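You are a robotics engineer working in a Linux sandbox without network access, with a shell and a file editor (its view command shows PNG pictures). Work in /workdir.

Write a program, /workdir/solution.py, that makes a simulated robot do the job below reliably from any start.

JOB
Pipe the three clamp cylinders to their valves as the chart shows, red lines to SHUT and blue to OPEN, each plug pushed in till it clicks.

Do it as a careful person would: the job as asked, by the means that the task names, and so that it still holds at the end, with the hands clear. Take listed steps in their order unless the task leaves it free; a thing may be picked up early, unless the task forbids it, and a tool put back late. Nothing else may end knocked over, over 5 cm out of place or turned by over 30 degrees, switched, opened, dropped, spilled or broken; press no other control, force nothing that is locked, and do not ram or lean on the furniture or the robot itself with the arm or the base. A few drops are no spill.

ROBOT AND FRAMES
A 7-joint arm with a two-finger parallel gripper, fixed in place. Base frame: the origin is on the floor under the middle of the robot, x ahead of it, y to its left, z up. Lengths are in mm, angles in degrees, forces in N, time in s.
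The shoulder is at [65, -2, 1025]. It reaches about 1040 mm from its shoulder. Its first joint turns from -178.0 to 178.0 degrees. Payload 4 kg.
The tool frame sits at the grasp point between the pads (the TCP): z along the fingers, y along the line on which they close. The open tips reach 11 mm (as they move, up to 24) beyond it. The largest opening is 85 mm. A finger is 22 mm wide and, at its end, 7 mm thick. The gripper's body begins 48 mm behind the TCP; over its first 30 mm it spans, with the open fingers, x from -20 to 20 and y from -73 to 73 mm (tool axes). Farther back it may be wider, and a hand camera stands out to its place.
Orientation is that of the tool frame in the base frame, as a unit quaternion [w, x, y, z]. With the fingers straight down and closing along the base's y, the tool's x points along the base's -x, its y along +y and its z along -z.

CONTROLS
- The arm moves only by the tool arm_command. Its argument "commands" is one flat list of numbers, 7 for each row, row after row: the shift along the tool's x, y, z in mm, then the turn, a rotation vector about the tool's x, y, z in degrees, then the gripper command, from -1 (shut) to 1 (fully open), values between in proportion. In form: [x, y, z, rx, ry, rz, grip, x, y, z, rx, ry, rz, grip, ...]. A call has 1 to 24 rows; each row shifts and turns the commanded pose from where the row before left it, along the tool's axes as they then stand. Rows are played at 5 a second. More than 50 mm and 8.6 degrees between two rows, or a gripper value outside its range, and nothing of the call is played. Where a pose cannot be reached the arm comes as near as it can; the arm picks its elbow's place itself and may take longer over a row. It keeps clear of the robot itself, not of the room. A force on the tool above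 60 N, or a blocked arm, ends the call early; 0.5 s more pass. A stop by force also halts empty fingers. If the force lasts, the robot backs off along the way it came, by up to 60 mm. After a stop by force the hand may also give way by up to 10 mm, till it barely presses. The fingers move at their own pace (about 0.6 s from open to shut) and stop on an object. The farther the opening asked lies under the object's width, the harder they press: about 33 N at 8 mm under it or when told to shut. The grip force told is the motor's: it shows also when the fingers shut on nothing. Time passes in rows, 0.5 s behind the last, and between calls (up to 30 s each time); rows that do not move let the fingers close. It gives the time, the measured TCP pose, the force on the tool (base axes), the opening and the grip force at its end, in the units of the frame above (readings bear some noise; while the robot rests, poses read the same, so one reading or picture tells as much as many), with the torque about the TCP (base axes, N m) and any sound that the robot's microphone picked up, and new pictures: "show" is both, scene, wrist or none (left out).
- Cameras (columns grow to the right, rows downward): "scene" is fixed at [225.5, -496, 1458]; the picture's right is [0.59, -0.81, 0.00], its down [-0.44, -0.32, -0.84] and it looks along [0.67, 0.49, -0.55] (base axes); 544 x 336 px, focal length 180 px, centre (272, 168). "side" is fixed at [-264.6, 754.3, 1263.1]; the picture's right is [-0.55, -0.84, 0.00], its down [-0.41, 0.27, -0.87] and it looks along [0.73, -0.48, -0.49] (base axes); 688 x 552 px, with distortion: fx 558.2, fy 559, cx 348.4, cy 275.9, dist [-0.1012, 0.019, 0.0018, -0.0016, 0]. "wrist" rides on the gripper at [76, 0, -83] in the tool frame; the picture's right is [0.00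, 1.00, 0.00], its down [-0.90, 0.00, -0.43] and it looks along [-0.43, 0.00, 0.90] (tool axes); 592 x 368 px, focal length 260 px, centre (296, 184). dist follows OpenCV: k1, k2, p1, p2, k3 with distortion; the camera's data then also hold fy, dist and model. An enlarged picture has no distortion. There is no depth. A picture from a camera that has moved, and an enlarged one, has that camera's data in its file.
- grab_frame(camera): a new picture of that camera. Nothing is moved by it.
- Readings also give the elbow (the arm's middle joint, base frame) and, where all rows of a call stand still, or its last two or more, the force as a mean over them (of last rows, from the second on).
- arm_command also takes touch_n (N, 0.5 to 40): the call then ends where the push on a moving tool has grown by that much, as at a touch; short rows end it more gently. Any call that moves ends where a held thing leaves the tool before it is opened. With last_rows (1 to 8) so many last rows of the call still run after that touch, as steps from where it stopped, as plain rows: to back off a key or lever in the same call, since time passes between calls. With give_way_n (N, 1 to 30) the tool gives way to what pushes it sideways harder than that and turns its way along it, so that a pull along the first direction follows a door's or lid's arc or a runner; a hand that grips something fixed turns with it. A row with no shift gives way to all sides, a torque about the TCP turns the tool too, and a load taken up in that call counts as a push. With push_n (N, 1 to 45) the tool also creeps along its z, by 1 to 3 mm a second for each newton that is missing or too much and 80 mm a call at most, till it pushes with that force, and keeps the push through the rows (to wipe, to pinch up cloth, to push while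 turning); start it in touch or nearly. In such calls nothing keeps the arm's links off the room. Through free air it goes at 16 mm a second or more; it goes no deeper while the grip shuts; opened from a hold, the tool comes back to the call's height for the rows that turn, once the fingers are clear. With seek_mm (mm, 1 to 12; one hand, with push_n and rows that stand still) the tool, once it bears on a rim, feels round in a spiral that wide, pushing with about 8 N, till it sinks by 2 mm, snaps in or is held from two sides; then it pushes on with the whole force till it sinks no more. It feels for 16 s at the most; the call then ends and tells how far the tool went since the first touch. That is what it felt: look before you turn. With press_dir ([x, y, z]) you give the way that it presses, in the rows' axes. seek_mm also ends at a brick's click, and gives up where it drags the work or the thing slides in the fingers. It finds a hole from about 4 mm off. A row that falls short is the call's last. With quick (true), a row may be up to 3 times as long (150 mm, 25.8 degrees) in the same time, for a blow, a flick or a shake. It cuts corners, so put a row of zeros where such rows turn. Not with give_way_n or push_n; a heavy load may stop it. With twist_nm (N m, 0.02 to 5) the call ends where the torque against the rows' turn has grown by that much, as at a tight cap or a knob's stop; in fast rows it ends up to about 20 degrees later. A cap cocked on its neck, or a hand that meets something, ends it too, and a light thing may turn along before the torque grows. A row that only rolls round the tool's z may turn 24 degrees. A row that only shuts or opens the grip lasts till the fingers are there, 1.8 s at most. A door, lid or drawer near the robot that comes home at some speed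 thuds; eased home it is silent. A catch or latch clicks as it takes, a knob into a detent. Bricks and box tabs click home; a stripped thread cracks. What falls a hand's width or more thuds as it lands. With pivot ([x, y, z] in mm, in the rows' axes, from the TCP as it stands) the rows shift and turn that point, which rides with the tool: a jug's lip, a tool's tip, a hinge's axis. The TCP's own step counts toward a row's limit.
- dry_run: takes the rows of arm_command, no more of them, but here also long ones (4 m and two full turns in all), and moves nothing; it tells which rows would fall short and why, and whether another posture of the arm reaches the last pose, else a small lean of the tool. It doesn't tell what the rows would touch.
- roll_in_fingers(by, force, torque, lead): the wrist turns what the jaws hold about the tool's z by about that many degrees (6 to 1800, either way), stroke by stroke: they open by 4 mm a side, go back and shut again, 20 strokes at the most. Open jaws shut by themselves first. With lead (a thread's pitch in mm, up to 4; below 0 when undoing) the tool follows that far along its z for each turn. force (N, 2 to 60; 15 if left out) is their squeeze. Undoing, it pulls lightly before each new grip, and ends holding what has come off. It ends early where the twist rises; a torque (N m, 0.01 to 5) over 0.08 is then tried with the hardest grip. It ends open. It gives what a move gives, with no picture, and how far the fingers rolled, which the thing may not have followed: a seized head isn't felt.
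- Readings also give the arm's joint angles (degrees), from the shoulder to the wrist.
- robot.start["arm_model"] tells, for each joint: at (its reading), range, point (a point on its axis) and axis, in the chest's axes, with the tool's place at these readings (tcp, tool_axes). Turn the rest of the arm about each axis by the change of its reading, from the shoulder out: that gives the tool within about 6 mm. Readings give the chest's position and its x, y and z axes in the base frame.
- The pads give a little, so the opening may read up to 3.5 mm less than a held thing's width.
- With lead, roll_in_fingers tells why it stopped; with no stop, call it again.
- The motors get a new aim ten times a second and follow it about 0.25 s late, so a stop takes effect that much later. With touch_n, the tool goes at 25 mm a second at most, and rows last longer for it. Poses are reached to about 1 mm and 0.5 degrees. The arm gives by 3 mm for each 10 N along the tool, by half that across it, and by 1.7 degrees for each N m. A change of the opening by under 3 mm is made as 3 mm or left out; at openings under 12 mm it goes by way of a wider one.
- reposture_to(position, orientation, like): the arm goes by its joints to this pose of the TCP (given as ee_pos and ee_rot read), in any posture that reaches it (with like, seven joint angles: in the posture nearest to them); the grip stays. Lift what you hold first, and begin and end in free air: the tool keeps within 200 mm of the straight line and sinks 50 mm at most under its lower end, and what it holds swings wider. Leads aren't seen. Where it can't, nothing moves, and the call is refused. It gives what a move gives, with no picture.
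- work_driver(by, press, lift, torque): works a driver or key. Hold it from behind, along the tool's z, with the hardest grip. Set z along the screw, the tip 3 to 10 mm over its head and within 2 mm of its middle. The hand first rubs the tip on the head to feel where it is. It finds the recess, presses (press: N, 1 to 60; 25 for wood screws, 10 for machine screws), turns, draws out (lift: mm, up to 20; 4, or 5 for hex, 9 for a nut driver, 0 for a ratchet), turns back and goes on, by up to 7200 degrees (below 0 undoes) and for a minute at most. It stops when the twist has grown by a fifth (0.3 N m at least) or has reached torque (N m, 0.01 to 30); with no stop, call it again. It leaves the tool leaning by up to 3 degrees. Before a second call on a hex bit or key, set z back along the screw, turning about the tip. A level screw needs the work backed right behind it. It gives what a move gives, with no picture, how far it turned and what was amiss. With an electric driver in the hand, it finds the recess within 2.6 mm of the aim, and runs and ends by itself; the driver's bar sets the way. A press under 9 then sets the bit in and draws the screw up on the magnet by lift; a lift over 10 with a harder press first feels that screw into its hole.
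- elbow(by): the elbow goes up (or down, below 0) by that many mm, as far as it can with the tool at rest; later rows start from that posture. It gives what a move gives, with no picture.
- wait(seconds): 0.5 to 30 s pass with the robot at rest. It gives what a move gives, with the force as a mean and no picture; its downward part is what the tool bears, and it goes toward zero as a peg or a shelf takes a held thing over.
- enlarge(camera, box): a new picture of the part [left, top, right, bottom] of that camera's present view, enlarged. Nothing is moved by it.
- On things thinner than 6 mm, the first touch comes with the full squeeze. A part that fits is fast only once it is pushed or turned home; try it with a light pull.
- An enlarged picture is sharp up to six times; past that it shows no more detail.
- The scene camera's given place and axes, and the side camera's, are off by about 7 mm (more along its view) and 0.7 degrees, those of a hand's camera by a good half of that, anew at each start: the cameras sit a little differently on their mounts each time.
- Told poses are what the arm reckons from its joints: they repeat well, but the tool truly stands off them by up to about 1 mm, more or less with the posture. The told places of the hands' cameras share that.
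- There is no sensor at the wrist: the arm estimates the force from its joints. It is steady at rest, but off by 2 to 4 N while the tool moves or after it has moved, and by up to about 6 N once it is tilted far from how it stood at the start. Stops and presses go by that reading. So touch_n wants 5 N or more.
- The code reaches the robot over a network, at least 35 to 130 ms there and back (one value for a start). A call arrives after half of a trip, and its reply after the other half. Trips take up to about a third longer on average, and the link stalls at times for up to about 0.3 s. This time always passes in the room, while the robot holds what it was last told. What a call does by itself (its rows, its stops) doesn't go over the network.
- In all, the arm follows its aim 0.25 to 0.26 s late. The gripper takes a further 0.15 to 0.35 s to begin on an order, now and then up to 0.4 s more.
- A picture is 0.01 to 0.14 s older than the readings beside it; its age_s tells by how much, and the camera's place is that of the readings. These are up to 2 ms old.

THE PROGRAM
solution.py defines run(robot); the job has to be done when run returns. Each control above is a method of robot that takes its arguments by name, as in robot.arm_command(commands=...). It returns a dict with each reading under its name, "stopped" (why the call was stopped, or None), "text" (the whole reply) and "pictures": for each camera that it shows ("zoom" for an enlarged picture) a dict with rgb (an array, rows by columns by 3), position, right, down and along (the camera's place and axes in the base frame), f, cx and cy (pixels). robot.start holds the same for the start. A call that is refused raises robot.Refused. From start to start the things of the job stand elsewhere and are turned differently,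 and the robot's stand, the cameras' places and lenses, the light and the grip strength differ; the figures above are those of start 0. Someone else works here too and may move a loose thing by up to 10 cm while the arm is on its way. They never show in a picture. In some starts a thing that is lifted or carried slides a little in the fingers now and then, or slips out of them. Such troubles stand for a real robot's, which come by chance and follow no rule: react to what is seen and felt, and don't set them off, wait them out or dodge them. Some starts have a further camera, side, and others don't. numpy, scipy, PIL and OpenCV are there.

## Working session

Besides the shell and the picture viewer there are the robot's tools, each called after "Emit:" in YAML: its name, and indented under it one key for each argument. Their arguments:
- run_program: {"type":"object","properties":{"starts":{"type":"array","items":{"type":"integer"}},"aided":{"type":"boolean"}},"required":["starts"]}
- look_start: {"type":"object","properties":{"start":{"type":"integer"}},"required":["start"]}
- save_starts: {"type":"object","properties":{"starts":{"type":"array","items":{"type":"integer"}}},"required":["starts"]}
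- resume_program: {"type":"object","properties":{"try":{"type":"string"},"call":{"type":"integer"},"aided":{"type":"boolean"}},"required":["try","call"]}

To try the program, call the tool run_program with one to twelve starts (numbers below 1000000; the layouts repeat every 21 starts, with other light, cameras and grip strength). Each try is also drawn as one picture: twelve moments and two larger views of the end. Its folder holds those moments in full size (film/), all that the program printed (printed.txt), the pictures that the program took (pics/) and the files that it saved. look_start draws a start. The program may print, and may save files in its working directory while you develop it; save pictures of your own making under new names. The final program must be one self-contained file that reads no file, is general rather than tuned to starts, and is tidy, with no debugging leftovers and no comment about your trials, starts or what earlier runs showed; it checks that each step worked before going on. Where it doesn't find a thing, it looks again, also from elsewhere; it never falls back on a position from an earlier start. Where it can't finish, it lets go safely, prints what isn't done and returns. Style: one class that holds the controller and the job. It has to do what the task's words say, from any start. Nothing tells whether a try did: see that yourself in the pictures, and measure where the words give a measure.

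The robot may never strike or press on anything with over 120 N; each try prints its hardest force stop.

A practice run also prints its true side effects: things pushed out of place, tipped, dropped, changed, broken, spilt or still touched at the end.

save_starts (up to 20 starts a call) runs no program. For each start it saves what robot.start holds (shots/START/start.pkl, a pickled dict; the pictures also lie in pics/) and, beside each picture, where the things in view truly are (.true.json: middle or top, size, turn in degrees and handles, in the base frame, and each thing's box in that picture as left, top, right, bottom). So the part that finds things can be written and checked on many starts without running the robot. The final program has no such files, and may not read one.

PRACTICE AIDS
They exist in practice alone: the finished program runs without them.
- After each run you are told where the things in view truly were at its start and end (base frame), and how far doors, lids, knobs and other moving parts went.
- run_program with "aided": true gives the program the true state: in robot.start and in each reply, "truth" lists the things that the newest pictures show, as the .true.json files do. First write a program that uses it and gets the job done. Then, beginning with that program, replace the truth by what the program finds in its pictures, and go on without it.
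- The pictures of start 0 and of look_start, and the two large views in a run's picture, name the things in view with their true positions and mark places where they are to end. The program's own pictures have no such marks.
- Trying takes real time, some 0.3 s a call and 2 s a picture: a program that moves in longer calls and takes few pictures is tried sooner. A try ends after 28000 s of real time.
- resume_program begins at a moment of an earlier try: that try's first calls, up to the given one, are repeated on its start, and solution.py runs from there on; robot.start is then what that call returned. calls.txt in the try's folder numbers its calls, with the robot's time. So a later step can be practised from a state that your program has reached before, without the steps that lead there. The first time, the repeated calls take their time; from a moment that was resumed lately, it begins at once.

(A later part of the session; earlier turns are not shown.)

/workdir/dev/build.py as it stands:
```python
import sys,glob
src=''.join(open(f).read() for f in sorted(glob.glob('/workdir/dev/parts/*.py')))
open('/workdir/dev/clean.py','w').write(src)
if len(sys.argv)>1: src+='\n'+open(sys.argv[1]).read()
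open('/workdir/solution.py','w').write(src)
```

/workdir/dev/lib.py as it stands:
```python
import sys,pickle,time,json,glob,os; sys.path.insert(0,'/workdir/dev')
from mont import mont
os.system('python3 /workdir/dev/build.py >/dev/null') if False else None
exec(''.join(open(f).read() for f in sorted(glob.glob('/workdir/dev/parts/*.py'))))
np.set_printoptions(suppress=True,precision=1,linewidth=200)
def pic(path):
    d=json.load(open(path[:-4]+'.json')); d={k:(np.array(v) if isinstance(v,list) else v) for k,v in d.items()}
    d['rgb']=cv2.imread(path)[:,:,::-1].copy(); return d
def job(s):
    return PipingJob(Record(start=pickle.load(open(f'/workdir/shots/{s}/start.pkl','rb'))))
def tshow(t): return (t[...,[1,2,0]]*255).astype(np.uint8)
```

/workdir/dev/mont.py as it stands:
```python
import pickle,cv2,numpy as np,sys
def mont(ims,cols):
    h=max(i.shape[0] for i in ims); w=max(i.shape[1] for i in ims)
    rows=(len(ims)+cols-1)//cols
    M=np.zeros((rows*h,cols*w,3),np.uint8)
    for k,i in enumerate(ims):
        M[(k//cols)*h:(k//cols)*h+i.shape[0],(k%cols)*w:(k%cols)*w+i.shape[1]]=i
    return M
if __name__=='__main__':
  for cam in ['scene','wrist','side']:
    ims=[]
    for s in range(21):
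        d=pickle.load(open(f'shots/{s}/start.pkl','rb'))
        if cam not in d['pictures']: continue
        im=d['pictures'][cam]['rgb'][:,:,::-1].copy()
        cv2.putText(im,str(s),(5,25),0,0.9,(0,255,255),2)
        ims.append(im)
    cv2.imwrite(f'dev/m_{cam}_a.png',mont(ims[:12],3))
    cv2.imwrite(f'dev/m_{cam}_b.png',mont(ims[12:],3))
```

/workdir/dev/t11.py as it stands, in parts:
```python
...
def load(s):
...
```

```bash
cd /workdir && cat dev/parts/60_act.py dev/parts/10_arm.py
```

```text
    # ------------------------------------------------------------------ handling

    def rise(self, height=170.0):
        """Take the TCP up to at least this height over the bench."""
        lift = max(5.0, self.bench + height - self.position[2])
        way = [self.within_reach(self.position + UP * lift * part, self.axes) for part in (0.5, 1)]
        self.travel(*((place, self.axes) for place in way), step=35)

    def hover(self, pose, grip, spot=(32.0, 0.0, 95.0)):
        """Come from above, turned for a grip, till a pose lies at about a spot of the tool's frame."""
        axes = tool_axes(pose[3] + grip.turn, grip.tilt)
        for lift in range(0, 200, 10):
            position = self.within_reach(pose[:3] - axes @ spot + UP * lift, axes)
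            if self.jig_gap(position, axes, grip.opening) > 8:
                above = self.within_reach(position + UP * max(0.0, self.bench + 190 - position[2]), axes)
                return self.travel(*self.swing(above, axes), (position, axes), step=45, opening=grip.opening)
        return False

    def touch_down(self, height, up=UP, doubt=4.0):
        """Sink until the fingertips touch, slowly near the height where the TCP should be then."""
        way = self.axes.T @ -up
        fast = max(1, int((self.position[2] - height - doubt) / up[2] / 4))
        rows = [[*(way * 4), 0, 0, 0]] * fast + [[*(way * 1.5), 0, 0, 0]] * int(doubt * 1.5 + 4)
        return not self.play(rows, touch_n=6)

    def feel_bench(self, scene):
        """Touch two bare spots of the bench, and correct all heights by what is felt."""
        spots = self.ports[0] + grid(np.arange(100, 420, 10), np.arange(-200, -70, 5), [-PORT_HEIGHT]) \
            @ np.array([ahead(self.heading - 90), ahead(self.heading), UP])
        room = cKDTree(np.vstack([scene.hoses, self.bodies(scene.plugs)])[:, :2]).query(spots[:, :2])[0]
        probe, errors = grip_of(0.0, None, tilt=TILT, back=-10.0), []
        for index in np.argsort(-room)[::15][:8]:
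            pose = np.array([*spots[index], self.heading])
            if not self.hover(pose, probe) \
                    or np.any(np.linalg.norm(relative(self.hoses_in(self.look(pose[:3], 45)), pose), axis=1) < 14):
                continue
            position, axes = self.hand_pose(probe, pose)
            if self.travel((position + UP * 40, axes), (position + UP * 15, axes)) \
                    and self.touch_down(position[2], UP, 9) and abs(self.position[2] - position[2]) < 8:
                errors.append(self.position[2] - position[2])
            self.rise()
            if len(errors) > 1 and np.diff(sorted(errors))[0] < 1.5:
                error = np.mean(sorted(errors)[:2])
                self.bench += error
                self.ports[:, 2] += error
                self.mount[:3] += (axes @ self.lens.axes).T @ UP * error
                return
        raise RuntimeError("the bench's height could not be felt")

    def close_look(self, scene, hold):
        """The exact pose of a hold, if a look from near by shows it still there and free, else None."""
        view = self.look(hold.pose[:3], 45)
        hoses = self.hoses_in(view)
        if hold.plug is not None:
            seen = self.fit_plug(view, hold.plug.colour, hold.pose, (6, 3, 1.2, 0.5))
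            free = seen.score > 0.9 and self.suits(hold.grip, seen, view, hoses, self.bodies(scene.plugs, hold.plug))
            return seen.pose if free else None
        along, aside = relative(hoses, hold.pose).T
        aside = aside[(np.abs(along) < 13) & (np.abs(aside) < 20)]
        middle = np.median(aside) if len(aside) > 30 else np.inf
        if abs(middle) > 6 or np.sum((np.abs(aside - middle) > 6.5) & (np.abs(aside - middle) < 15)) > 7:
            return None
        return hold.pose + [*(ahead(hold.pose[3] + 90) * middle), 0]

    def lower(self, grip, pose):
        """Lower the open fingers about a pose; tell whether they came all the way down."""
        (position, axes), up = self.hand_pose(grip, pose), self.way_up(grip)
        high = self.within_reach(position + up * max(60.0, (self.position[2] - position[2]) / up[2]), axes)
        if not self.travel((high, axes), (position + up * 55, axes), (position + up * 24, axes)) \
                or not self.settle(position + up * 20, axes):
            return False
        if grip.tips:
            self.shift(UP * (position[2] - self.position[2]), step=3, touch_n=7)
            return self.position[2] < position[2] + 3.5
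        self.touch_down(position[2], up)
        if not -4 < self.position[2] - position[2] < 2.6:
            return False
        self.shift(up * (1.0 - grip.lean / 15))
        return True

    def let_go(self, grip):
        self.set_opening(grip.opening)
        self.shift(self.way_up(grip) * 45)

    def take(self, scene, hold):
        """Close the fingers on a hold; give its pose, or None with the fingers open again."""
        pose = self.close_look(scene, hold) if self.hover(hold.pose, hold.grip) else None
        if pose is not None:
            if self.lower(hold.grip, pose) and hold.grip.widths[0] < self.set_opening(0.0) < hold.grip.widths[1]:
                return pose
            self.let_go(hold.grip)
        self.mishaps.append((hold.pose, hold.grip))
        return None

    def lay_down(self, grip, pose):
        """Carry what is held, just over the other lines, to a pose and let it go; if it snags, ease back first."""
        (position, axes), up = self.hand_pose(grip, pose), self.way_up(grip)
        self.shift(up * max(2.0, position[2] + (12 if grip.lean else 20) - self.position[2]))
        start, over = self.position, np.array([*position[:2], max(self.position[2], position[2] + 20)])
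        if not self.travel(*self.swing(over, axes), (position + UP * 13, axes), step=20, touch_n=SNAG):
            self.shift((start - self.position) * [0.3, 0.3, 0])
        self.shift(UP * (position[2] + (0.5 if grip.tips else 2.5) - self.position[2]), step=3, touch_n=7)
        self.let_go(grip)

    def shift_line(self, scene, move):
        """Take a line by a hold and lay it down elsewhere; tell whether it was taken."""
        pose = self.take(scene, move.hold)
        if pose is not None:
            self.lay_down(move.hold.grip, pose + move.step)
        return pose is not None

    def sweep(self, move):
        """Stroke just over a plug and on along the bench, never twice from one spot; tell whether it was begun."""
        grip, start = move.hold.grip, move.hold.pose
        self.mishaps += [(start, kind) for kind in SWEEPS]
        (low, axes), high = self.hand_pose(grip, start), UP * 2 * PLUG_AXIS
        if not (self.hover(start, grip) and self.travel((low + UP * 70, axes)) and self.settle(low + UP * 35, axes)):
            return False
        if self.travel((low + high, axes), (low + high + move.over, axes), step=4, touch_n=SNAG):
            if not self.shift(-high, step=2, touch_n=7):
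                self.shift(UP * 1.5)
            self.shift(move.step[:3] - move.over, step=4, touch_n=SNAG)
        self.shift(-10 * unit(move.over))
        self.shift(UP * 45)
        return True

    def nose_in_hand(self):
        """The tip of the held plug's nose in the tool's frame, taking the plug to be level."""
        tip = self.position + self.axes @ HELD_NOSE
        forward, left = self.axes @ HELD_AXIS, -self.axes[:, 1]
        view = self.look(tip - forward * 16, 24)
        alongs, asides = np.arange(-22, 12, 0.1), np.arange(-7, 7.01, 0.25)
        brass = self.read(view, BRASS, tip + alongs[:, None, None] * forward + asides[:, None] * left) > 0.4
        runs = np.flatnonzero(np.diff(np.r_[False, brass.sum(1) > 10, False])).reshape(-1, 2)
        for first, last in runs:
            if 40 < last - first < 200:
                aside = np.mean(np.broadcast_to(asides, brass.shape)[first:last][brass[first:last]])
                return HELD_NOSE + HELD_AXIS * alongs[last - 1] - [0, aside / 2, 0]
        return HELD_NOSE

    def carry(self, port, mate):
        """Lift the held plug and bring it before a port, so that its hose bows away from the jig."""
        forward, axes = ahead(self.heading), tool_axes(self.heading, TILT)
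        goal = self.ports[port] - forward * 22 - axes @ HELD_NOSE
        start = self.position
        toward = unit((mate.pose[:3] - start) * [1, 1, 0])
        lifted = start + UP * 65 + toward * 15
        clear = lifted - forward * max(0.0, self.in_jig(lifted)[1] + 120)
        before = goal - forward * 45 + UP * 32
        turning = self.swing(clear + (before - clear) * 0.35, axes)
        return self.travel((start + UP * 25, self.axes), (lifted, self.axes), *turning, (before, axes),
                           (goal - forward * 12 + UP * 6, axes), (goal, axes), step=25, touch_n=2 * SNAG)

    def holding(self):
        return self.opening == 0 and self.reply["grip_width"] > 9

    def enter(self, port, nose):
        """Put the held plug's nose into a port, feeling about for the bore; tell whether it is in."""
        forward, left, axes = ahead(self.heading), ahead(self.heading + 90), tool_axes(self.heading, TILT)
        self.clicked = False
        for aside, up in ((0, 0), (0, 2.2), (0, -2.2), (2.2, 0), (-2.2, 0), (0, 4.2), (0, -4.2)):
            mouth = self.ports[port] + left * aside + UP * up - axes @ nose
            if not self.settle(mouth - forward * 4, axes) or not self.holding():
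                return False
            self.shift(forward * 24, step=2, still=0, touch_n=11)
            depth = (self.position - mouth) @ forward
            if depth > 5:
                return self.holding()
            self.shift(-forward * (depth + 5))
        return False

    def press(self, force):
        """Push the gripped plug on, up to a force.  The rows rise and tilt by as much as the wrist gives."""
        row = np.r_[self.axes.T @ (2.0 * ahead(self.heading) + 0.48 * UP), self.axes.T @ ahead(self.heading - 90) * 0.2]
        count = int(5 + force / 3)
        if self.play([row] * count, touch_n=force):
            self.play([-row] * (count - 3))

    def push_home(self, port):
        """Push the gripped plug till it clicks, then once more to its stop, and let go."""
        for force in (24, 28):
            if not self.clicked:
                self.press(force)
        if self.clicked:
            self.press(22)
            self.latched.add(port)
        self.set_opening(FIRM.opening)
        self.shift(-self.axes[:, 2] * 50)

    def standing_out(self, port):
        """How much farther than a seated plug the one in a port stands out, or None if none is seen there."""
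        plug = self.seated_plug(port)
        view = self.look(plug.pose[:3], 35)
        alongs = np.arange(-32, -3, 0.1)
        boot = self.read(view, plug.colour, placed(grid(alongs, [-3.5, 0, 3.5], [5.8]), plug.pose)).reshape(-1, 3)
        runs = np.flatnonzero(np.diff(np.r_[False, boot.mean(1) > 0.6, False])).reshape(-1, 2)
        return next((-BOOT - alongs[last - 1] for first, last in runs[::-1] if last - first > 50), None)

    def secure(self, port):
        """From over a port, see that its plug has clicked and is home; else grip it again and push."""
        axes = tool_axes(self.heading, TILT)
        for tries_left in (3, 2, 1, 0):
            out = self.standing_out(port)
            if out is not None and out < HOME and port in self.latched:
                return
            if not tries_left or (out or 0.0) > DETENT:
                self.latched.discard(port)
            if not tries_left:
                return
            self.clicked = port in self.latched
            position = self.seated_plug(port).pose[:3] - ahead(self.heading) * (out or 0.0) - axes @ [4.0, 0.0, 18.8]
            if self.settle(position - axes[:, 2] * 22, axes) \
                    and self.shift(position - self.position, step=4, touch_n=10) and self.set_opening(0.0) > 9:
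                self.push_home(port)
                if out is None and port in self.latched:
                    return
            else:
                self.set_opening(FIRM.opening)
                self.travel((position - axes[:, 2] * 50, axes))
                if out is None:
                    self.plugged.discard(port)
                    self.latched.discard(port)
                    return

    def inspect(self, port):
        """Go over a port and make sure of its plug."""
        if self.hover(self.seated_plug(port).pose, FIRM, (2.0, 0.0, 71.0)):
            self.secure(port)
        self.rise()

    def plug_in(self, scene, task):
        """Take a plug to its port and push it home; if it won't go in, lay it down again."""
        (plug, mate), pose = task.ends, self.take(scene, task.hold)
        if pose is None:
            return
        if self.carry(task.port, mate) and self.holding() and self.enter(task.port, self.nose_in_hand()):
            self.plugged.add(task.port)
            self.labels.append((self.seated_plug(task.port), self.label_of(plug)))
            self.push_home(task.port)
            self.secure(task.port)
            return
        self.travel((self.position - ahead(self.heading) * 40 + UP * 30, self.axes))
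        if self.holding():
            self.mishaps.append((pose, FIRM))
            self.lay_down(FIRM, pose)

def spaced(path, count):
    """So many points, evenly spread along a path."""
    run = np.r_[0, np.cumsum(np.linalg.norm(np.diff(path, axis=0), axis=1))]
    return np.column_stack([np.interp(np.linspace(0, run[-1], count), run, values) for values in path.T])


def relax(chains, anchors, held, drag):
    """Springy chains on a rough plane, after their held nodes have been drawn toward anchors."""
    count = chains.shape[1]
    links = np.diff(chains, axis=1)
    lengths = np.linalg.norm(links, axis=2, keepdims=True)
    state = np.hstack([chains[:, 0], np.unwrap(np.arctan2(links[..., 1], links[..., 0]))])
    bends = np.diff(np.eye(count + 1)[2:], axis=0)
    stiffness, before = 600.0 * bends.T @ bends, np.tri(count, count - 1, -1)
    nodes, jacobian = chains, np.zeros((len(chains), count, 2, count + 1))
    jacobian[..., :2] = np.eye(2)
    for least in np.geomspace(8, 0.3, 5):
        friction = drag / np.maximum(np.linalg.norm(nodes - chains, axis=2), least)
        forces = friction[..., None] * (chains - nodes) + 50.0 * held[:, None] * (anchors - nodes)
        jacobian[:, :, 0, 2:], jacobian[:, :, 1, 2:] = -before * links[:, None, :, 1], before * links[:, None, :, 0]
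        flat = jacobian.reshape(len(chains), 2 * count, -1)
        weighted = np.repeat(friction + 50.0 * held, 2, axis=1)[..., None] * flat
        loads = forces.reshape(len(chains), 1, -1) @ flat - (state @ stiffness)[:, None]
        state = state + np.linalg.solve(stiffness + flat.swapaxes(1, 2) @ weighted, loads.swapaxes(1, 2))[..., 0]
        links = lengths * np.stack([np.cos(state[:, 2:]), np.sin(state[:, 2:])], -1)
        nodes = state[:, None, :2] + before @ links
    return nodes


class PipingJob:
    """The controller and the job."""

    def __init__(self, robot):
        self.robot = robot
        self.reply = robot.start
        self.opening = 85.0
        model = robot.start["arm_model"]
        chest = np.array(robot.start["chest position"], float)
        self.joint_zero = np.array(model["at"], float)
        self.joint_range = np.array(model["range"], float)
        self.joint_points = np.array(model["point"], float) + chest
        self.joint_axes = np.array([unit(np.array(axis, float)) for axis in model["axis"]])
        self.tool_zero = np.array(model["tcp"], float) + chest, np.array(model["tool_axes"], float).T
        self.shoulder = self.joint_points[1]
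        wrist = robot.start["pictures"]["wrist"]
        self.lens = Record(f=wrist["f"], centre=np.array([wrist["cx"], wrist["cy"]]),
                           size=np.array(wrist["rgb"].shape[1::-1]),
                           place=self.axes.T @ (wrist["position"] - self.position),
                           axes=self.axes.T @ np.column_stack([wrist[k] for k in ("right", "down", "along")]))
        self.mount = np.zeros(6)            # the camera's true shift and turn on its mount
        self.bench_colour = np.ones(3)
        self.bench = self.shoulder[2] - 300.0   # height of the bench: a guess until it is measured
        self.ports = None                   # middles of the twelve bores, from left to right
        self.heading = None                 # of a plug going into a port
        self.plugged = set()                # ports that hold a plug
        self.latched = set()                # those of them whose plug has clicked home
        self.clicked = False                # whether a click was heard since the last push began
        self.work_area = None               # part of the bench where the plugs were first seen
        self.mishaps = []                   # (pose, grip) of grips that are not to be tried again
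        self.given_up = []                  # poses from which a plug had to be shifted
        self.labels = []                    # (plug, label): plugs of one line bear the same label
        self.inspections = Counter()        # how often a port seemed to have lost its plug

    # ------------------------------------------------------------------ the arm

    @property
    def position(self):
        return np.array(self.reply["ee_pos"], float)

    @property
    def axes(self):
        w, x, y, z = self.reply["ee_rot"]
        return Rotation.from_quat([x, y, z, w]).as_matrix()

    @property
    def force(self):
        return np.array(self.reply["wrist_force"], float)

    def posture(self, position, axes):
        """Joint angles that reach a pose with the elbow up and room to spare, or None."""
        bearing = heading_of(position - self.joint_points[0])
        joints = np.array([bearing, 35, 0, 90, 0, 50, wrap(heading_of(axes[:, 0]) - bearing)], float)
        free = [0, 1, 3, 4, 5, 6]
        for _ in range(25):
            turn, shift, points, directions = np.eye(3), np.zeros(3), [], []
            steps = Rotation.from_rotvec(self.joint_axes * np.radians(joints - self.joint_zero)[:, None])
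            for step, point, axis in zip(steps.as_matrix(), self.joint_points, self.joint_axes):
                points.append(turn @ point + shift)
                directions.append(turn @ axis)
                turn, shift = turn @ step, shift + turn @ (point - step @ point)
            tcp = turn @ self.tool_zero[0] + shift
            twist = Rotation.from_matrix(axes @ (turn @ self.tool_zero[1]).T).as_rotvec()
            error = np.r_[position - tcp, 300 * twist]
            if np.linalg.norm(error) < 0.5:
                inside = np.all(np.abs(joints - self.joint_range.mean(1)) < np.ptp(self.joint_range, axis=1) / 2 - 6)
                return joints if inside and joints[3] > 16 else None
            jacobian = np.hstack([np.cross(directions, tcp - np.array(points)), 300 * np.array(directions)]).T[:, free]
            change = np.degrees(np.linalg.solve(jacobian.T @ jacobian + 25 * np.eye(6), jacobian.T @ error))
            joints[free] += change * min(1.0, 25 / np.abs(change).max())
        return None

    def within_reach(self, position, axes):
        """A position, drawn in toward the shoulder as far as the arm needs to reach it."""
        places = position + np.outer(range(0, 250, 10), unit((self.shoulder - position) * [1, 1, 0]))
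        return next((place for place in places if self.posture(place, axes) is not None), position)

    def play(self, rows, **options):
        """Play rows of shift and turn at the present opening, until they end or the arm is stopped."""
        grip = float(np.clip(self.opening / 42.5 - 1, -1, 1))
        for first in range(0, len(rows), 24):
            commands = [float(value) for row in rows[first:first + 24] for value in (*row, grip)]
            self.reply = self.robot.arm_command(commands=commands, **options)
            self.clicked |= re.search(r"heard.*(snap|click)", self.reply["text"]) is not None
            if self.reply["stopped"]:
                return False
        return True

    def travel(self, *poses, step=40.0, opening=None, **options):
        """Go through free air along (position, axes) poses; tell whether the last was reached."""
        if opening is not None:
            self.opening = opening
        rows, position, axes = [], self.position, self.axes
        for goal, goal_axes in poses:
            turn = Rotation.from_matrix(axes.T @ goal_axes).as_rotvec()
            count = max(1, int(np.ceil(max(np.linalg.norm(goal - position) / step,
                                           np.degrees(np.linalg.norm(turn)) / 7.5))))
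            for _ in range(count):
                rows.append([*(axes.T @ (goal - position) / count), *np.degrees(turn / count)])
                axes = axes @ Rotation.from_rotvec(turn / count).as_matrix()
            position = goal
        played = self.play(rows + [[0.0] * 6], **options)
        askew = np.degrees(Rotation.from_matrix(self.axes.T @ axes).magnitude())
        return played and np.linalg.norm(self.position - position) < 8 and askew < 3

    def settle(self, position, axes):
        """Go to a pose near by as exactly as the arm can."""
        for _ in range(3):
            if not self.travel((position, axes), step=20):
                return False
            if np.linalg.norm(self.position - position) < 0.7:
                break
        return True

    def shift(self, vector, step=20.0, still=1, **options):
        """Shift the commanded pose, in touch with things or not; False if the arm was stopped."""
        count = max(1, int(np.ceil(np.linalg.norm(vector) / step)))
        return self.play([[*(self.axes.T @ vector / count), 0, 0, 0]] * count + [[0.0] * 6] * still, **options)

    def set_opening(self, opening):
        self.opening = opening
        self.play([[0.0] * 6])
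        return self.reply["grip_width"]

    def swing(self, position, axes):
        """Poses on the way to a pose that turn the hand the way its last joint allows."""
        base = self.joint_points[0]
        bearings = [heading_of(point - base) for point in (self.position, position)]
        headings = [heading_of(frame[:, 1]) + 90 for frame in (self.axes, axes)]
        rolls = [wrap(heading - bearing) for heading, bearing in zip(headings, bearings)]
        turn = rolls[1] - rolls[0] + wrap(bearings[1] - bearings[0])
        spin, start = UP * np.radians(turn), Rotation.from_matrix(self.axes)
        rest = ((Rotation.from_rotvec(spin) * start).inv() * Rotation.from_matrix(axes)).as_rotvec()
        return [(self.position + (position - self.position) * part,
                 (Rotation.from_rotvec(spin * part) * start * Rotation.from_rotvec(rest * part)).as_matrix())
                for part in (1 / 3, 2 / 3, 1)]

    def fly(self, position, axes, opening=None):
        """Take the empty hand, high over the jig, to a pose and leave the arm in an easy posture."""
        if opening is not None:
            self.opening = opening
        joints = self.posture(position, axes)
        if joints is None:
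            return False
        if self.travel(*self.swing(position, axes), step=48) and \
                np.abs(joints - self.reply["joint angles"]).max() < 40:
            return True
        return self.reposture(position, axes, joints)

    def reposture(self, position, axes, joints):
        x, y, z, w = Rotation.from_matrix(axes).as_quat()
        try:
            self.reply = self.robot.reposture_to(position=[float(v) for v in position], orientation=[w, x, y, z],
                                                 like=[float(v) for v in joints])
        except self.robot.Refused:
            return False
        return np.linalg.norm(self.position - position) < 8
```

```bash
cd /workdir && cat dev/parts/20_cam.py dev/parts/30_ports.py; cat dev/t40.py; cat dev/res2.py; cat dev/h_full.py
```

```text
    # ------------------------------------------------------------------ the camera

    def camera(self, place, axes, mount=None):
        """True place and axes of the hand camera, from the told ones."""
        mount = self.mount if mount is None else mount
        return place + axes @ mount[:3], axes @ Rotation.from_rotvec(np.radians(mount[3:])).as_matrix()

    def view_of(self, picture):
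        return Record(rgb=picture["rgb"], tints=tints(picture["rgb"], self.bench_colour), f=picture["f"],
                      centre=np.array([picture["cx"], picture["cy"]]) - 0.5, place=np.array(picture["position"]),
                      axes=np.column_stack([picture[k] for k in ("right", "down", "along")]))

    def project(self, view, points, mount=None):
        place, axes = self.camera(view.place, view.axes, mount)
        local = (points - place) @ axes
        return view.centre + view.f * local[..., :2] / np.maximum(local[..., 2:], 1e-3)

    def on_level(self, view, pixels, height):
        """Where the rays of these pixels meet a level plane."""
        place, axes = self.camera(view.place, view.axes)
        rays = np.concatenate([(pixels - view.centre) / view.f, np.ones_like(pixels[..., :1])], -1) @ axes.T
        return place + rays * (height - place[2]) / rays[..., 2:]

    def look(self, points=None, margin=0.0):
        """A new view: the whole picture, or the part that shows these points, enlarged."""
        if points is None:
            return self.view_of(self.robot.grab_frame(camera="wrist")["pictures"]["wrist"])
        now = Record(f=self.lens.f, centre=self.lens.centre, place=self.position + self.axes @ self.lens.place,
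                     axes=self.axes @ self.lens.axes)
        points = np.reshape(points, (-1, 1, 3)) + margin * np.vstack([now.axes.T[:2], -now.axes.T[:2]])
        pixels = np.clip(self.project(now, points.reshape(-1, 3)), 0, self.lens.size)
        return self.enlarged(pixels.min(0), pixels.max(0))

    def enlarged(self, low, high):
        size = self.lens.size * np.clip(np.max((high - low) / self.lens.size), 1 / 6, 0.98)
        low = np.clip((low + high - size) / 2, 0, self.lens.size - size)
        reply = self.robot.enlarge(camera="wrist", box=[int(round(v)) for v in (*low, *(low + size))])
        return self.view_of(reply["pictures"]["zoom"])

    def joined(self, left, right):
        """One view out of two that were enlarged alike, side by side."""
        offset = int(round(left.centre[0] - right.centre[0]))
        seam = (offset + left.rgb.shape[1]) // 2
        both = Record(**vars(left))
        both.rgb = np.hstack([left.rgb[:, :seam], right.rgb[:, seam - offset:]])
        both.tints = tints(both.rgb, self.bench_colour)
        return both

    def read(self, view, tint, points):
        """One tint of a view at points in space."""
        return sample(view.tints[..., tint], self.project(view, points))

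    def flatten(self, view, corner, across, down, shape):
        """The view as it lies on a plane: pixel (column, row) is at corner + column * across + row * down."""
        place, axes = self.camera(view.place, view.axes)
        lens = np.array([[view.f, 0, view.centre[0]], [0, view.f, view.centre[1]], [0, 0, 1]])
        warp = lens @ axes.T @ np.column_stack([across, down, corner - place])
        return cv2.warpPerspective(np.float32(view.rgb), warp, shape, flags=cv2.INTER_LINEAR | cv2.WARP_INVERSE_MAP)

    def camera_pose(self, place, heading, tilt=TILT):
        """The tool pose that puts the camera at a place."""
        axes = tool_axes(heading, tilt)
        return place - axes @ self.lens.place, axes

    # ------------------------------------------------------------------ the ports

    def red_points(self, view):
        """Points of the bench that show red in a view."""
        rows, columns = np.nonzero(view.tints[..., 0] > 0.35)
        points = self.on_level(view, np.column_stack([columns, rows]).astype(float), self.bench)
        return points[np.linalg.norm(points - self.shoulder, axis=1) < 1100]

    def balance_colours(self, view):
        """Take the colour around the red lines as the bench's."""
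        red = (view.tints[..., 0] > 0.35).astype(np.uint8)
        around = cv2.dilate(red, disc(9)) > cv2.dilate(red, disc(4))
        if around.sum() > 1500:
            self.bench_colour = np.maximum(np.median(view.rgb[around], axis=0), 1.0)
            view.tints = tints(view.rgb, self.bench_colour)

    def collar_row(self, view):
        """The collars in a view from above: the six evenly spaced valve ports, then those in line with them."""
        count, _, stats, middles = cv2.connectedComponentsWithStats((view.tints[..., 2] > 0.4).astype(np.uint8))
        blobs = self.on_level(view, middles, self.bench + PORT_HEIGHT)
        areas = stats[:, cv2.CC_STAT_AREA] * (np.linalg.norm(blobs - view.place, axis=1) / view.f) ** 2
        keep = (areas > 45) & (areas < 700) & (np.arange(count) > 0)
        blobs, middles, areas = blobs[keep], middles[keep], areas[keep]
        if len(blobs) < 6:
            return None
        tree, best = cKDTree(blobs), None
        for first, last in combinations(blobs, 2):
            pitch = np.linalg.norm(last - first) / 5
            if 0.6 < pitch / PORT_PITCH < 1.6:
                gaps, found = tree.query(np.linspace(first, last, 6))
                if gaps.max() < 0.12 * pitch and areas[found].min() > 0.5 * areas[found].max() \
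                        and (best is None or gaps.sum() < best[0]):
                    best = gaps.sum(), found, pitch
        if best is None:
            return None
        _, found, pitch = best
        height = view.place[2] - (view.place[2] - self.bench - PORT_HEIGHT) * PORT_PITCH / pitch
        blobs = self.on_level(view, middles, height)
        right = unit(blobs[found[-1]] - blobs[found[0]])
        if np.cross(UP, right) @ (blobs[found[0]] - self.joint_points[0]) < 0:
            right, found = -right, found[::-1]
        along, aside = (blobs - blobs[found[-1]]) @ right, (blobs - blobs[found[-1]]) @ np.cross(UP, right)
        others = [i for i in np.argsort(along) if 50 < along[i] < 550 and abs(aside[i]) < 15 + 0.03 * along[i]
                  and areas[i] > 0.55 * np.median(areas[found])]
        pairs = [(a, b) for a, b in combinations(others, 2)
                 if np.hypot(along[b] - along[a] - PORT_PITCH, aside[b] - aside[a]) < 5]
        return blobs[[*found, *(i for pair in pairs for i in pair)]]

    def find_jig(self):
        """Look down on the bench, first where red was seen and then all round, until twelve ports show."""
        base = self.joint_points[0]
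        seen = np.vstack([self.red_points(self.view_of(self.robot.start["pictures"][name]))
                          for name in ("scene", "wrist") if name in self.robot.start["pictures"]])
        bearing = heading_of((np.median(seen, axis=0) if len(seen) > 20 else self.position) - base)
        height = self.shoulder[2] + 180
        self.travel((self.position + UP * max(0.0, height - 100 - self.position[2]), self.axes), opening=85.0)
        for turn in (0, 35, -35, 70, -70, 105, -105):
            heading = wrap(bearing + turn)
            place = base + ahead(heading) * 500
            for _ in range(4):
                position, axes = self.camera_pose(np.array([*place[:2], height]), heading)
                joints = self.posture(position, axes)
                if joints is None or not self.reposture(position, axes, joints):
                    break
                view = self.look()
                self.balance_colours(view)
                row = self.collar_row(view)
                if row is None:
                    red = self.red_points(view)
                    if len(red) < 100 or np.linalg.norm(np.median(red, axis=0)[:2] - place[:2]) < 30:
                        break
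                    place = np.median(red, axis=0)
                    continue
                heading = heading_of(row[-1] - row[0]) + 90
                self.bench = row[0, 2] - PORT_HEIGHT
                if len(row) == 12:
                    self.ports, self.heading = row, heading
                    return
                place = row[5] + ahead(heading - 90) * 80 - ahead(heading) * 170
        raise RuntimeError("the twelve ports were not found")

    def centred(self, view):
        """A view shifted so that the collars are expected where brass shows in it."""
        per_mm = view.f / np.linalg.norm(self.ports - view.place, axis=1).min()
        brass = cv2.GaussianBlur(view.tints[..., BRASS], (0, 0), 4 * per_mm)
        shifts = grid(*[np.arange(-26, 26, 0.5) * per_mm] * 2)
        collars = self.project(view, self.ports + ahead(self.heading) * COLLAR / 2)
        best = np.argmax(sample(brass, collars + shifts[:, None]).sum(1))
        return Record(**{**vars(view), "centre": view.centre + shifts[best]})

    def bore_in(self, view, port, reach):
        """The pixel of the bore that lies within reach of a place, or None."""
        scale, half = 0.25, int((reach + 9) * 4)
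        right = ahead(self.heading - 90)
        corner = port + (UP - right) * half * scale
        rim = self.project(view, port + np.array([a * right + b * UP for a in (-8, 8) for b in (-8, 8)]))
        if rim.min() < 0 or np.any(rim > self.lens.size):
            return None
        face = self.flatten(view, corner, right * scale, -UP * scale, (2 * half + 1,) * 2)
        red, green, blue = np.moveaxis(cv2.GaussianBlur(face, (0, 0), 1.5) / self.bench_colour, 2, 0)
        down, across = np.mgrid[-32:33, -32:33] * scale
        radius = np.hypot(down, across)

        def mean(image, mask):
            return cv2.matchTemplate(np.float32(image), np.float32(mask / mask.sum()), cv2.TM_CCORR)

        light, ring = np.log(red + 0.1), (radius > 4.7) & (radius < 6.8)
        contrasts = [mean(light, ring & (a > np.abs(b))) for a, b in
                     ((down, across), (-down, across), (across, down), (-across, down))] - mean(light, radius < 3.8)
        brass = mean((green - blue) / (green + blue + 0.2), (radius > 5) & (radius < 8) & (down < 0))
        match = np.where((contrasts.min(0) > 0.17) & (brass > 0), contrasts.mean(0), 0)
        if not match.any():
            return None
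        rows, columns = np.indices(match.shape)
        near = np.hypot(rows - rows.flat[match.argmax()], columns - columns.flat[match.argmax()]) < 10
        weights = np.maximum(match - 0.9 * match.max(), 0) * near
        column, row = (32 + np.average(values, weights=weights) for values in (columns, rows))
        return self.project(view, corner + (right * column - UP * row) * scale)

    def adjust(self, sightings):
        """Fit the bores' places and the camera's mount to (view, port, pixel) sightings; tell if they agree."""
        guess = self.ports.copy()

        def errors(values):
            mount, ports = values[:6], values[7:].reshape(12, 3)
            off_line = (ports - ports.mean(0)) @ np.column_stack([ahead(values[6]), UP])
            misses = [(self.project(view, ports[number], mount) - pixel)
                      * np.linalg.norm(ports[number] - view.place) / view.f / 0.3
                      for view, number, pixel in sightings]
            pitches = np.linalg.norm(np.diff(ports, axis=0), axis=1)[[0, 1, 2, 3, 4, 6, 8, 10]]
            return np.concatenate([*misses, mount[:3] / (3, 3, 6), mount[3:] / 0.4, (ports - guess).ravel() / 30,
                                   off_line.ravel() / 0.3, (pitches - PORT_PITCH) / 0.3])

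        fit = least_squares(errors, np.r_[self.mount, self.heading, guess.ravel()], loss="soft_l1", f_scale=2.0)
        self.mount, self.heading, self.ports = fit.x[:6], fit.x[6], fit.x[7:].reshape(12, 3)
        self.bench = self.ports[:, 2].mean() - PORT_HEIGHT
        return np.percentile(np.abs(fit.fun), 90) < 3

    def calibrate(self, views):
        """Find the bores in these views and fit to them; keep the fit only if six views show them and agree."""
        guess = self.mount, self.heading, self.ports, self.bench
        for rough, reach in ((True, 7), (False, 5), (False, 4)):
            sightings, telling = [], 0
            for view in views:
                searched = self.centred(view) if rough else view
                pixels = [self.bore_in(searched, port, reach) for port in self.ports]
                found = [(view, number, pixel) for number, pixel in enumerate(pixels) if pixel is not None]
                if len(found) >= 5:
                    sightings, telling = sightings + found, telling + 1
            agreed = self.adjust(sightings)
        if agreed and telling >= 6 and np.bincount([number for _, number, _ in sightings], minlength=12).min() >= 2:
            return True
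        self.mount, self.heading, self.ports, self.bench = guess
        return False

    def measure_ports(self):
        """See every bore from several sides; that also calibrates the camera."""
        views = []
        for lift, stations in ((0, ((3, 55), (3, 0), (3, -55), (9, -55), (9, 0), (9, 55))),
                               (30, ((9, 40), (9, -40), (3, -40), (3, 40)))):
            for middle, turn in stations:
                group = self.ports[middle - 3:middle + 3]
                place = group.mean(0) + UP * (270 + lift) - ahead(self.heading) * 150 \
                    + ahead(self.heading + 90) * 95 * np.sign(turn)
                for tilt in (TILT, TILT - 8) if turn else (27, 23, 19):
                    if self.fly(*self.camera_pose(place, self.heading + turn, tilt)):
                        views.append(self.look(group, 30))
                        break
            if self.calibrate(views):
                return
        raise RuntimeError("the ports could not be measured")

exec(open('dev/lib2.py').read())
def pic(d,n):
    m=json.load(open(f'{d}/pics/{n:03d}_zoom.json')); m={k:np.array(v) if isinstance(v,list) else v for k,v in m.items()}
    m['rgb']=cv2.imread(f'{d}/pics/{n:03d}_zoom.png')[:,:,::-1].copy(); return m
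st=pickle.load(open(max(glob.glob('runs/029_start40/state*.pkl'),key=lambda f:int(f.split('state')[1][:-4])),'rb'))
ims=[]
for n,pl in ((250,[0,1,2,6,7,8]),(358,[0,1,2,3,4,6,7,8,9,10]),(374,[0,1,2,3,4,6,7,8,9,10]),(399,list(range(11)))):
    j=job(40%21); vars(j).update(st); j.mishaps=[]; j.given_up=[]; j.plugged=set(pl)
    v=j.joined(j.view_of(pic('runs/028_start40',n)),j.view_of(pic('runs/028_start40',n+1)))
    t,sc=dry(j,v); print(n,t); ims.append(draw(j,sc))
    for k in j.tasks_in(sc): print('   ',J(j,k.ends[0].pose),k.port,k.hold is not None,round(k.price))
cv2.imwrite('dev/v.png',mont(ims,2))
# res2.py state_run_dir plugged-list : harness resumed with the calibration of another try of the same start
import sys,pickle,subprocess,glob
st=pickle.load(open(max(glob.glob(f'runs/{sys.argv[1]}/state*.pkl'),key=lambda f:int(f.split('state')[1][:-4])),'rb')); st['mishaps']=[]; st['given_up']=[]
st['plugged']=set(eval(sys.argv[2])); st['latched']=set(st['plugged'])
subprocess.run(['python3','dev/build.py','dev/h_full.py'])
s=open('solution.py').read()
s=s.replace("    j=PipingJob(robot); log","    robot.start.setdefault('pictures',{})['wrist']=robot.grab_frame(camera='wrist')['pictures']['wrist']\n    j=PipingJob(robot); log")
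s+=f"\nRESUME=pickle.loads({pickle.dumps(st)!r})\n"
open('solution.py','w').write(s)

# ---- development harness
import pickle, time, traceback
np.set_printoptions(suppress=True,precision=1,linewidth=250)
def run(robot):
    j=PipingJob(robot); log=open('log.txt','w',buffering=1); N=dict(call=0,depth=0,sv=0); ev=[]; acts=open('acts.pkl','wb')
    KNOWN={'stopped','text','clock','ee_pos','ee_rot','wrist_force','moment','grip_width','gripper_force','joint angles','elbow','chest position','chest axes','pictures','truth','mean force'}
    def say(*a): print(' '*N['depth'],*a,file=log)
    class Proxy:
        start=robot.start; Refused=robot.Refused
        def __getattr__(s,name):
            def f(**kw):
                N['call']+=1; r=getattr(robot,name)(**kw)
                if 'ee_pos' in r:
                    p=np.array(r['ee_pos']); q=j.in_jig(p) if j.ports is not None else p
                    F=np.array(r['wrist_force']); F=np.array([F@ahead(j.heading-90),F@ahead(j.heading),F[2]]) if j.ports is not None else F
                    extra=[x for x in r['text'].split('\n') if x.split(':')[0] not in KNOWN|{"joints allow a turn about the tool's z of"} and x!=r['stopped']]
                    st=(r['stopped'] or '').replace('stopped in ','').replace('the force on the tool changed by as much as','F')[:70].split(' was asked')[0]
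                    if r['stopped'] and ('touch_n' not in kw or kw['touch_n'] in (SNAG,2*SNAG) or 'left' in st): ev.append('<slip>' if 'left the' in st else '<'+st[-23:]+'>' if kw.get('touch_n') else '<'+st[7:30]+'>')
                    for w in ('pop','thud'):
                        if re.search('heard.*'+w,r['text']): ev.append(f'<{w}>')
                    say(f"#{N['call']}",name[:4] if name[0]!='a' else len(kw['commands'])//7,kw.get('touch_n',''),q,'F',F.round(),'w',r['grip_width'],'t',round(r['clock']),'J',*np.round(r['joint angles']).astype(int)[[2,4,5,6]],st,' '.join(extra)[:140])
                elif 'truth' in r and j.ports is not None:
                    T=[t for t in r['truth'] if 'plug' in t['name']]
                    if T:
                        t=min(T,key=lambda t:np.linalg.norm(t['centre']-j.position))
                        if np.linalg.norm(t['centre']-j.position)<110: say(f"#{N['call']} truth",j.in_jig(np.array(t['centre'])),t['yaw'],t['tilt'],'in tool',j.axes.T@(t['centre']-j.position))
                return r
            return f
    j.robot=Proxy()
    def short(x):
        if isinstance(x,Record):
            if hasattr(x,'lines'): return ''
            if hasattr(x,'rgb'): return 'view'
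            if hasattr(x,'widths'): return 'FIRM' if x is FIRM else f'g(t{x.tilt:.0f} l{x.lean:.0f} u{x.turn:.0f} o{x.opening:.0f} b{x.back:.0f})'
            if hasattr(x,'price'): return f'task {short(x.ends[0])}->{x.port} p{x.price:.0f}'
            if hasattr(x,'grip'): return f'{short(x.grip)}@{short(x.pose)}'
            if hasattr(x,'pose'): return f"{'RB'[x.colour]}{short(x.pose)}"+(f's{x.score:.2f}' if hasattr(x,'score') else f'p{x.port}')
            if hasattr(x,'step'): return f'move {short(x.hold)} to {short(x.hold.pose+x.step)} rest {short(x.rest)} w{x.worth:.0f}'
        if isinstance(x,np.ndarray):
            if x.shape==(4,): return str(np.r_[j.in_jig(x[:3])[:2],wrap(x[3]-j.heading)].round().astype(int))
            return str(x) if x.size<7 else '..'
        return f'{x:.1f}' if isinstance(x,float) else str(x)[:40]
    def wrapm(name,tag=None,quiet=False):
        f=getattr(j,name)
        def g(*a,**k):
            if not quiet: say('>',name,*[short(x) for x in a],f"(#{N['call']})")
            N['depth']+=1; c0=N['call']
            if name=='survey': pickle.dump({k:getattr(j,k) for k in ('mount','bench','ports','heading','bench_colour','plugged','latched','work_area','mishaps','given_up')},open(f"state{c0}.pkl",'wb'))
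            try: r=f(*a,**k)
            except Exception: say(traceback.format_exc()); raise
            finally: N['depth']-=1
            if r is not None or quiet: say('<',name,*([short(x) for x in a] if quiet else []),short(r))
            if tag: ev.append(tag(a,r))
            if name=='survey' and r is not None:
                v=r.view; im=v.rgb[:,:,::-1].copy(); say('sv',N['sv'],'emptied',r.emptied)
                for l in r.lines:
                    cv2.polylines(im,[np.int32(j.project(v,l.path)*16)],False,(0,255,0),1,cv2.LINE_AA,4)
                    say('  line',short(l.ends[0]),short(l.ends[1]),f'm{l.margin:.0f} L{np.linalg.norm(np.diff(l.path,axis=0),axis=1).sum():.0f}')
                for q in r.loops.values(): cv2.polylines(im,[np.int32(j.project(v,q.path)*16)],False,(255,255,255),1,cv2.LINE_AA,4)
                for p in r.plugs: cv2.polylines(im,[np.int32(j.project(v,placed([[-24,-9,0],[24,-9,0],[30,0,0],[24,9,0],[-24,9,0]],p.pose))*16)],True,(0,255,255),1,cv2.LINE_AA,4)
                cv2.imwrite(f"sv{N['sv']:02d}_{c0}.jpg",im)
                pickle.dump(dict(view={k:x for k,x in vars(v).items() if k!='tints'},state=f'state{c0}.pkl'),open(f"sv{N['sv']:02d}.pkl",'wb')); N['sv']+=1
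            return r
        setattr(j,name,g)
    for n in ('prepare','pipe','survey','feel_bench','carry','plug_in','lower','lay_down','measure_ports','shift_line','secure','inspect'): wrapm(n)
    for n in ('nose_in_hand','close_look'): wrapm(n,quiet=True)
    wrapm('sweep',lambda a,r:'SWEEP')
    wrapm('freeing_move',lambda a,r:'' if r else '?',True); wrapm('clearing_move',lambda a,r:'C' if r else '',True)
    kind=lambda g:'f' if g is FIRM else 'p' if g.opening<15 else f'l{g.lean:.0f}/{g.tilt:.0f}' if g.lean or g.tilt else f'l{g.back:+.0f}' if g.back else 'l'
    wrapm('take',lambda a,r:kind(a[1].grip)+('u' if a[1].grip.turn else '')+('' if r is not None else '!'))
    wrapm('enter',lambda a,r:f'P{a[0]}'+('' if r else '!')); wrapm('push_home',lambda a,r:'' if j.clicked else 'NOCLICK')
    wrapm('standing_out',lambda a,r:'' if r is not None and r<1.2 else f'out{a[0]}:{short(r)}',True)
    try:
        if 'RESUME' in globals():
            vars(j).update(RESUME); j.prepare=lambda:None
        j.run()
    except Exception: print(traceback.format_exc()[-700:])
    print(' '.join(e for e in ev if e)); say('mount',j.mount,'bench',j.bench)
```

View /workdir/runs/036_start53/film.png

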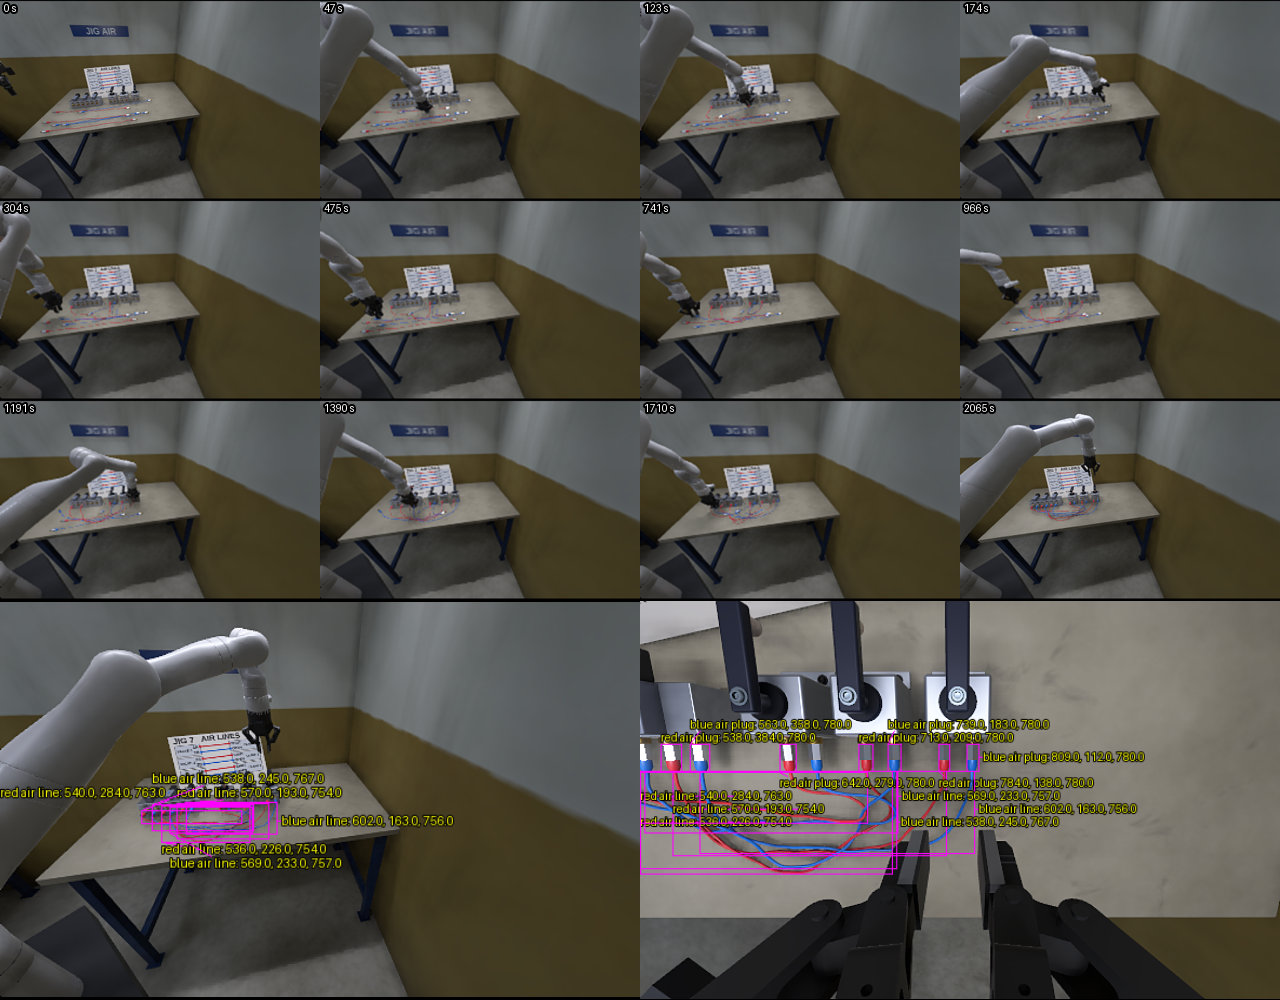

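```bash
cd /workdir && head -30 runs/036_start53/calls.txt; grep -c . runs/036_start53/calls.txt; ls runs/036_start53/pics | grep png | wc -l; cat dev/lib2.py; ls runs | grep -E "start(11|32|53|12|33|54)$"
```

```text
1 1.4 s arm_command
2 7.7 s reposture_to
3 7.8 s grab_frame
4 10.1 s reposture_to
5 10.1 s grab_frame
6 12.9 s arm_command
7 12.9 s enlarge
8 15.5 s arm_command
9 15.6 s enlarge
10 18.1 s arm_command
11 18.1 s enlarge
12 20.9 s arm_command
13 20.9 s enlarge
14 23.5 s arm_command
15 23.5 s enlarge
16 26.1 s arm_command
17 26.1 s enlarge
18 29.7 s arm_command
19 29.8 s enlarge
20 29.9 s enlarge
21 34.5 s arm_command
22 34.5 s enlarge
23 35.9 s arm_command
24 39.1 s arm_command
25 41.0 s arm_command
26 43.0 s arm_command
27 43.0 s enlarge
28 44.4 s arm_command
29 47.4 s arm_command
30 49.4 s arm_command
1163
247
exec(open('dev/lib.py').read())
def restore(d,n):
    s=pickle.load(open(f'{d}/sv{n:02d}.pkl','rb')); st=pickle.load(open(f"{d}/{s['state']}",'rb'))
    j=job(int(d.split('start')[1])%21); st.pop('mishaps'); vars(j).update(st); v=Record(**s['view']); v.tints=tints(v.rgb,j.bench_colour); return j,v
def J(j,p): return np.r_[j.in_jig(p[:3])[:2],wrap(p[3]-j.heading)].round().astype(int)
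def dry(j,v,draw=False):
    t=time.time(); sc=j.scene_in(v); t1=time.time()-t; out=[]
    if j.work_area is None or j.work_area[1][1]<0:
        spots=j.in_jig(np.vstack([j.ports,*(e.pose[:3] for e in sc.plugs)]))[:,:2]; j.work_area=spots.min(0)-[5,0],spots.max(0)+[60,50]
    j.plug_in=lambda s,k: out.append(f'PLUG {J(j,k.ends[0].pose)}->{k.port}')
    def sh(s,m): g=m.hold.grip; out.append(f'MOVE by {("plug" if m.hold.plug else "hose")+str(J(j,m.hold.pose))} l{g.lean:.0f} u{g.turn:.0f} b{g.back:.0f} to {J(j,m.hold.pose+m.step)} rest {J(j,m.rest)} w{m.worth:.0f}')
    j.sweep=lambda m: out.append(f'SWEEP from {J(j,m.hold.pose)} u{m.hold.grip.turn} to {J(j,m.hold.pose+m.step)} w{m.worth:.0f}'); j.shift_line=sh; j.work_on(sc)
    return f'{len(sc.plugs)} {sc.emptied} m{min([l.margin for l in sc.lines],default=0):.0f} {out} {t1:.1f} {time.time()-t-t1:.1f}',sc
LAY={D['s']:(D['ports'],D['heading']) for D in pickle.load(open('dev/portdata.pkl','rb'))}
for d in sorted(glob.glob('runs/*_start*')):
    s=int(d.split('start')[1])%21; f=glob.glob(d+'/state*.pkl')
    if f and s not in LAY: st=pickle.load(open(f[0],'rb')); LAY[s]=(st['ports'],st['heading'])
def layout(s):
    j=job(s); j.ports,j.heading=LAY[s]; j.ports=j.ports.copy(); j.ports[:,2]=780; j.bench=740
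    P={}
    for f in glob.glob(f'shots/{s}/pics/*.true.json'):
        T=json.load(open(f)); T=T if isinstance(T,list) else T.get('things',T)
        for t in T:
            if 'plug' in t['name']: P[tuple(t['centre'])]=t
    poses=[]
    for c,t in P.items():
        q=j.in_jig(np.array(c)); h=t['yaw']+90
        out=ahead(j.heading-90)*(1 if q[0]>270 else -1)
        poses.append(np.array([*c,h if ahead(h)@out>0 else h+180]))
    return j,poses
def draw(j,sc):
    v=sc.view; im=v.rgb[:,:,::-1].copy()
    for q in sc.loops.values(): cv2.polylines(im,[np.int32(j.project(v,q.path)*16)],False,(255,255,255),1,cv2.LINE_AA,4)
    for l in sc.lines: cv2.polylines(im,[np.int32(j.project(v,l.path)*16)],False,(0,255,0),1,cv2.LINE_AA,4)
    for p in sc.plugs: cv2.polylines(im,[np.int32(j.project(v,placed([[-24,-9,0],[24,-9,0],[30,0,0],[24,9,0],[-24,9,0]],p.pose))*16)],True,(0,255,255),1,cv2.LINE_AA,4)
    return im[:340,60:940]
def redo(*cases):
    ims=[]
    for d,n in cases:
        j,v=restore('runs/'+d,n); j.given_up=[]; t,sc=dry(j,v); print(d,n,t,[round(l.margin) for l in sc.lines]); ims.append(draw(j,sc))
    cv2.imwrite('dev/v.png',mont(ims,2))
010_start11
011_start12
012_start12
016_start12
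023_start11
026_start33
027_start32
036_start53
036_start54
```

```bash
cd /workdir && cat dev/lib.py; cat > dev/surveys.py <<'E'
# surveys.py run_dir [first last] : montage of the survey picture pairs of a clean run
import sys,glob,json,cv2,numpy as np,re
d=sys.argv[1]
calls=[l.split() for l in open(f'runs/{d}/calls.txt')]
pics=sorted(glob.glob(f'runs/{d}/pics/*_zoom.json'))
ns=[int(p.split('/')[-1].split('_')[0]) for p in pics]
M={n:json.load(open(p)) for n,p in zip(ns,pics)}
ns.sort()
pairs=[(a,b) for a,b in zip(ns,ns[1:]) if np.allclose(M[a]['position'],M[b]['position'],atol=1) and M[a]['position'][2]>1150 and abs(M[a]['f']-M[b]['f'])<1]
print(len(pairs),[a for a,b in pairs])
if len(sys.argv)>2:
    ims=[]
    for k in eval(sys.argv[2]):
        a,b=pairs[k]
        L,R=(cv2.imread(f'runs/{d}/pics/{n:03d}_zoom.png') for n in (a,b))
        off=int(round(M[a]['cx']-M[b]['cx'])); seam=(off+L.shape[1])//2
        im=np.hstack([L[:,:seam],R[:,seam-off:]])[30:340,120:860].copy()
        cv2.putText(im,f'{k}:{a}',(5,20),0,0.7,(0,255,255),2); ims.append(im)
    while len(ims)%2: ims.append(ims[0]*0)
    cv2.imwrite('dev/v.png',np.vstack([np.hstack(ims[i:i+2]) for i in range(0,len(ims),2)]))
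E
python3 dev/surveys.py 036_start53 "range(0,20,2)"
```

```text
import sys,pickle,time,json,glob,os; sys.path.insert(0,'/workdir/dev')
from mont import mont
os.system('python3 /workdir/dev/build.py >/dev/null') if False else None
exec(''.join(open(f).read() for f in sorted(glob.glob('/workdir/dev/parts/*.py'))))
np.set_printoptions(suppress=True,precision=1,linewidth=200)
def pic(path):
    d=json.load(open(path[:-4]+'.json')); d={k:(np.array(v) if isinstance(v,list) else v) for k,v in d.items()}
    d['rgb']=cv2.imread(path)[:,:,::-1].copy(); return d
def job(s):
    return PipingJob(Record(start=pickle.load(open(f'/workdir/shots/{s}/start.pkl','rb'))))
def tshow(t): return (t[...,[1,2,0]]*255).astype(np.uint8)
75 [24, 40, 65, 93, 113, 138, 158, 176, 192, 209, 226, 242, 258, 271, 287, 304, 320, 336, 352, 366, 387, 405, 427, 443, 458, 474, 489, 507, 524, 539, 553, 554, 567, 585, 602, 615, 629, 642, 643, 655, 671, 688, 701, 716, 739, 760, 784, 801, 818, 833, 856, 872, 873, 884, 899, 900, 913, 928, 941, 956, 971, 988, 1005, 1029, 1035, 1041, 1047, 1064, 1082, 1099, 1105, 1125, 1149, 1167, 1190]
```

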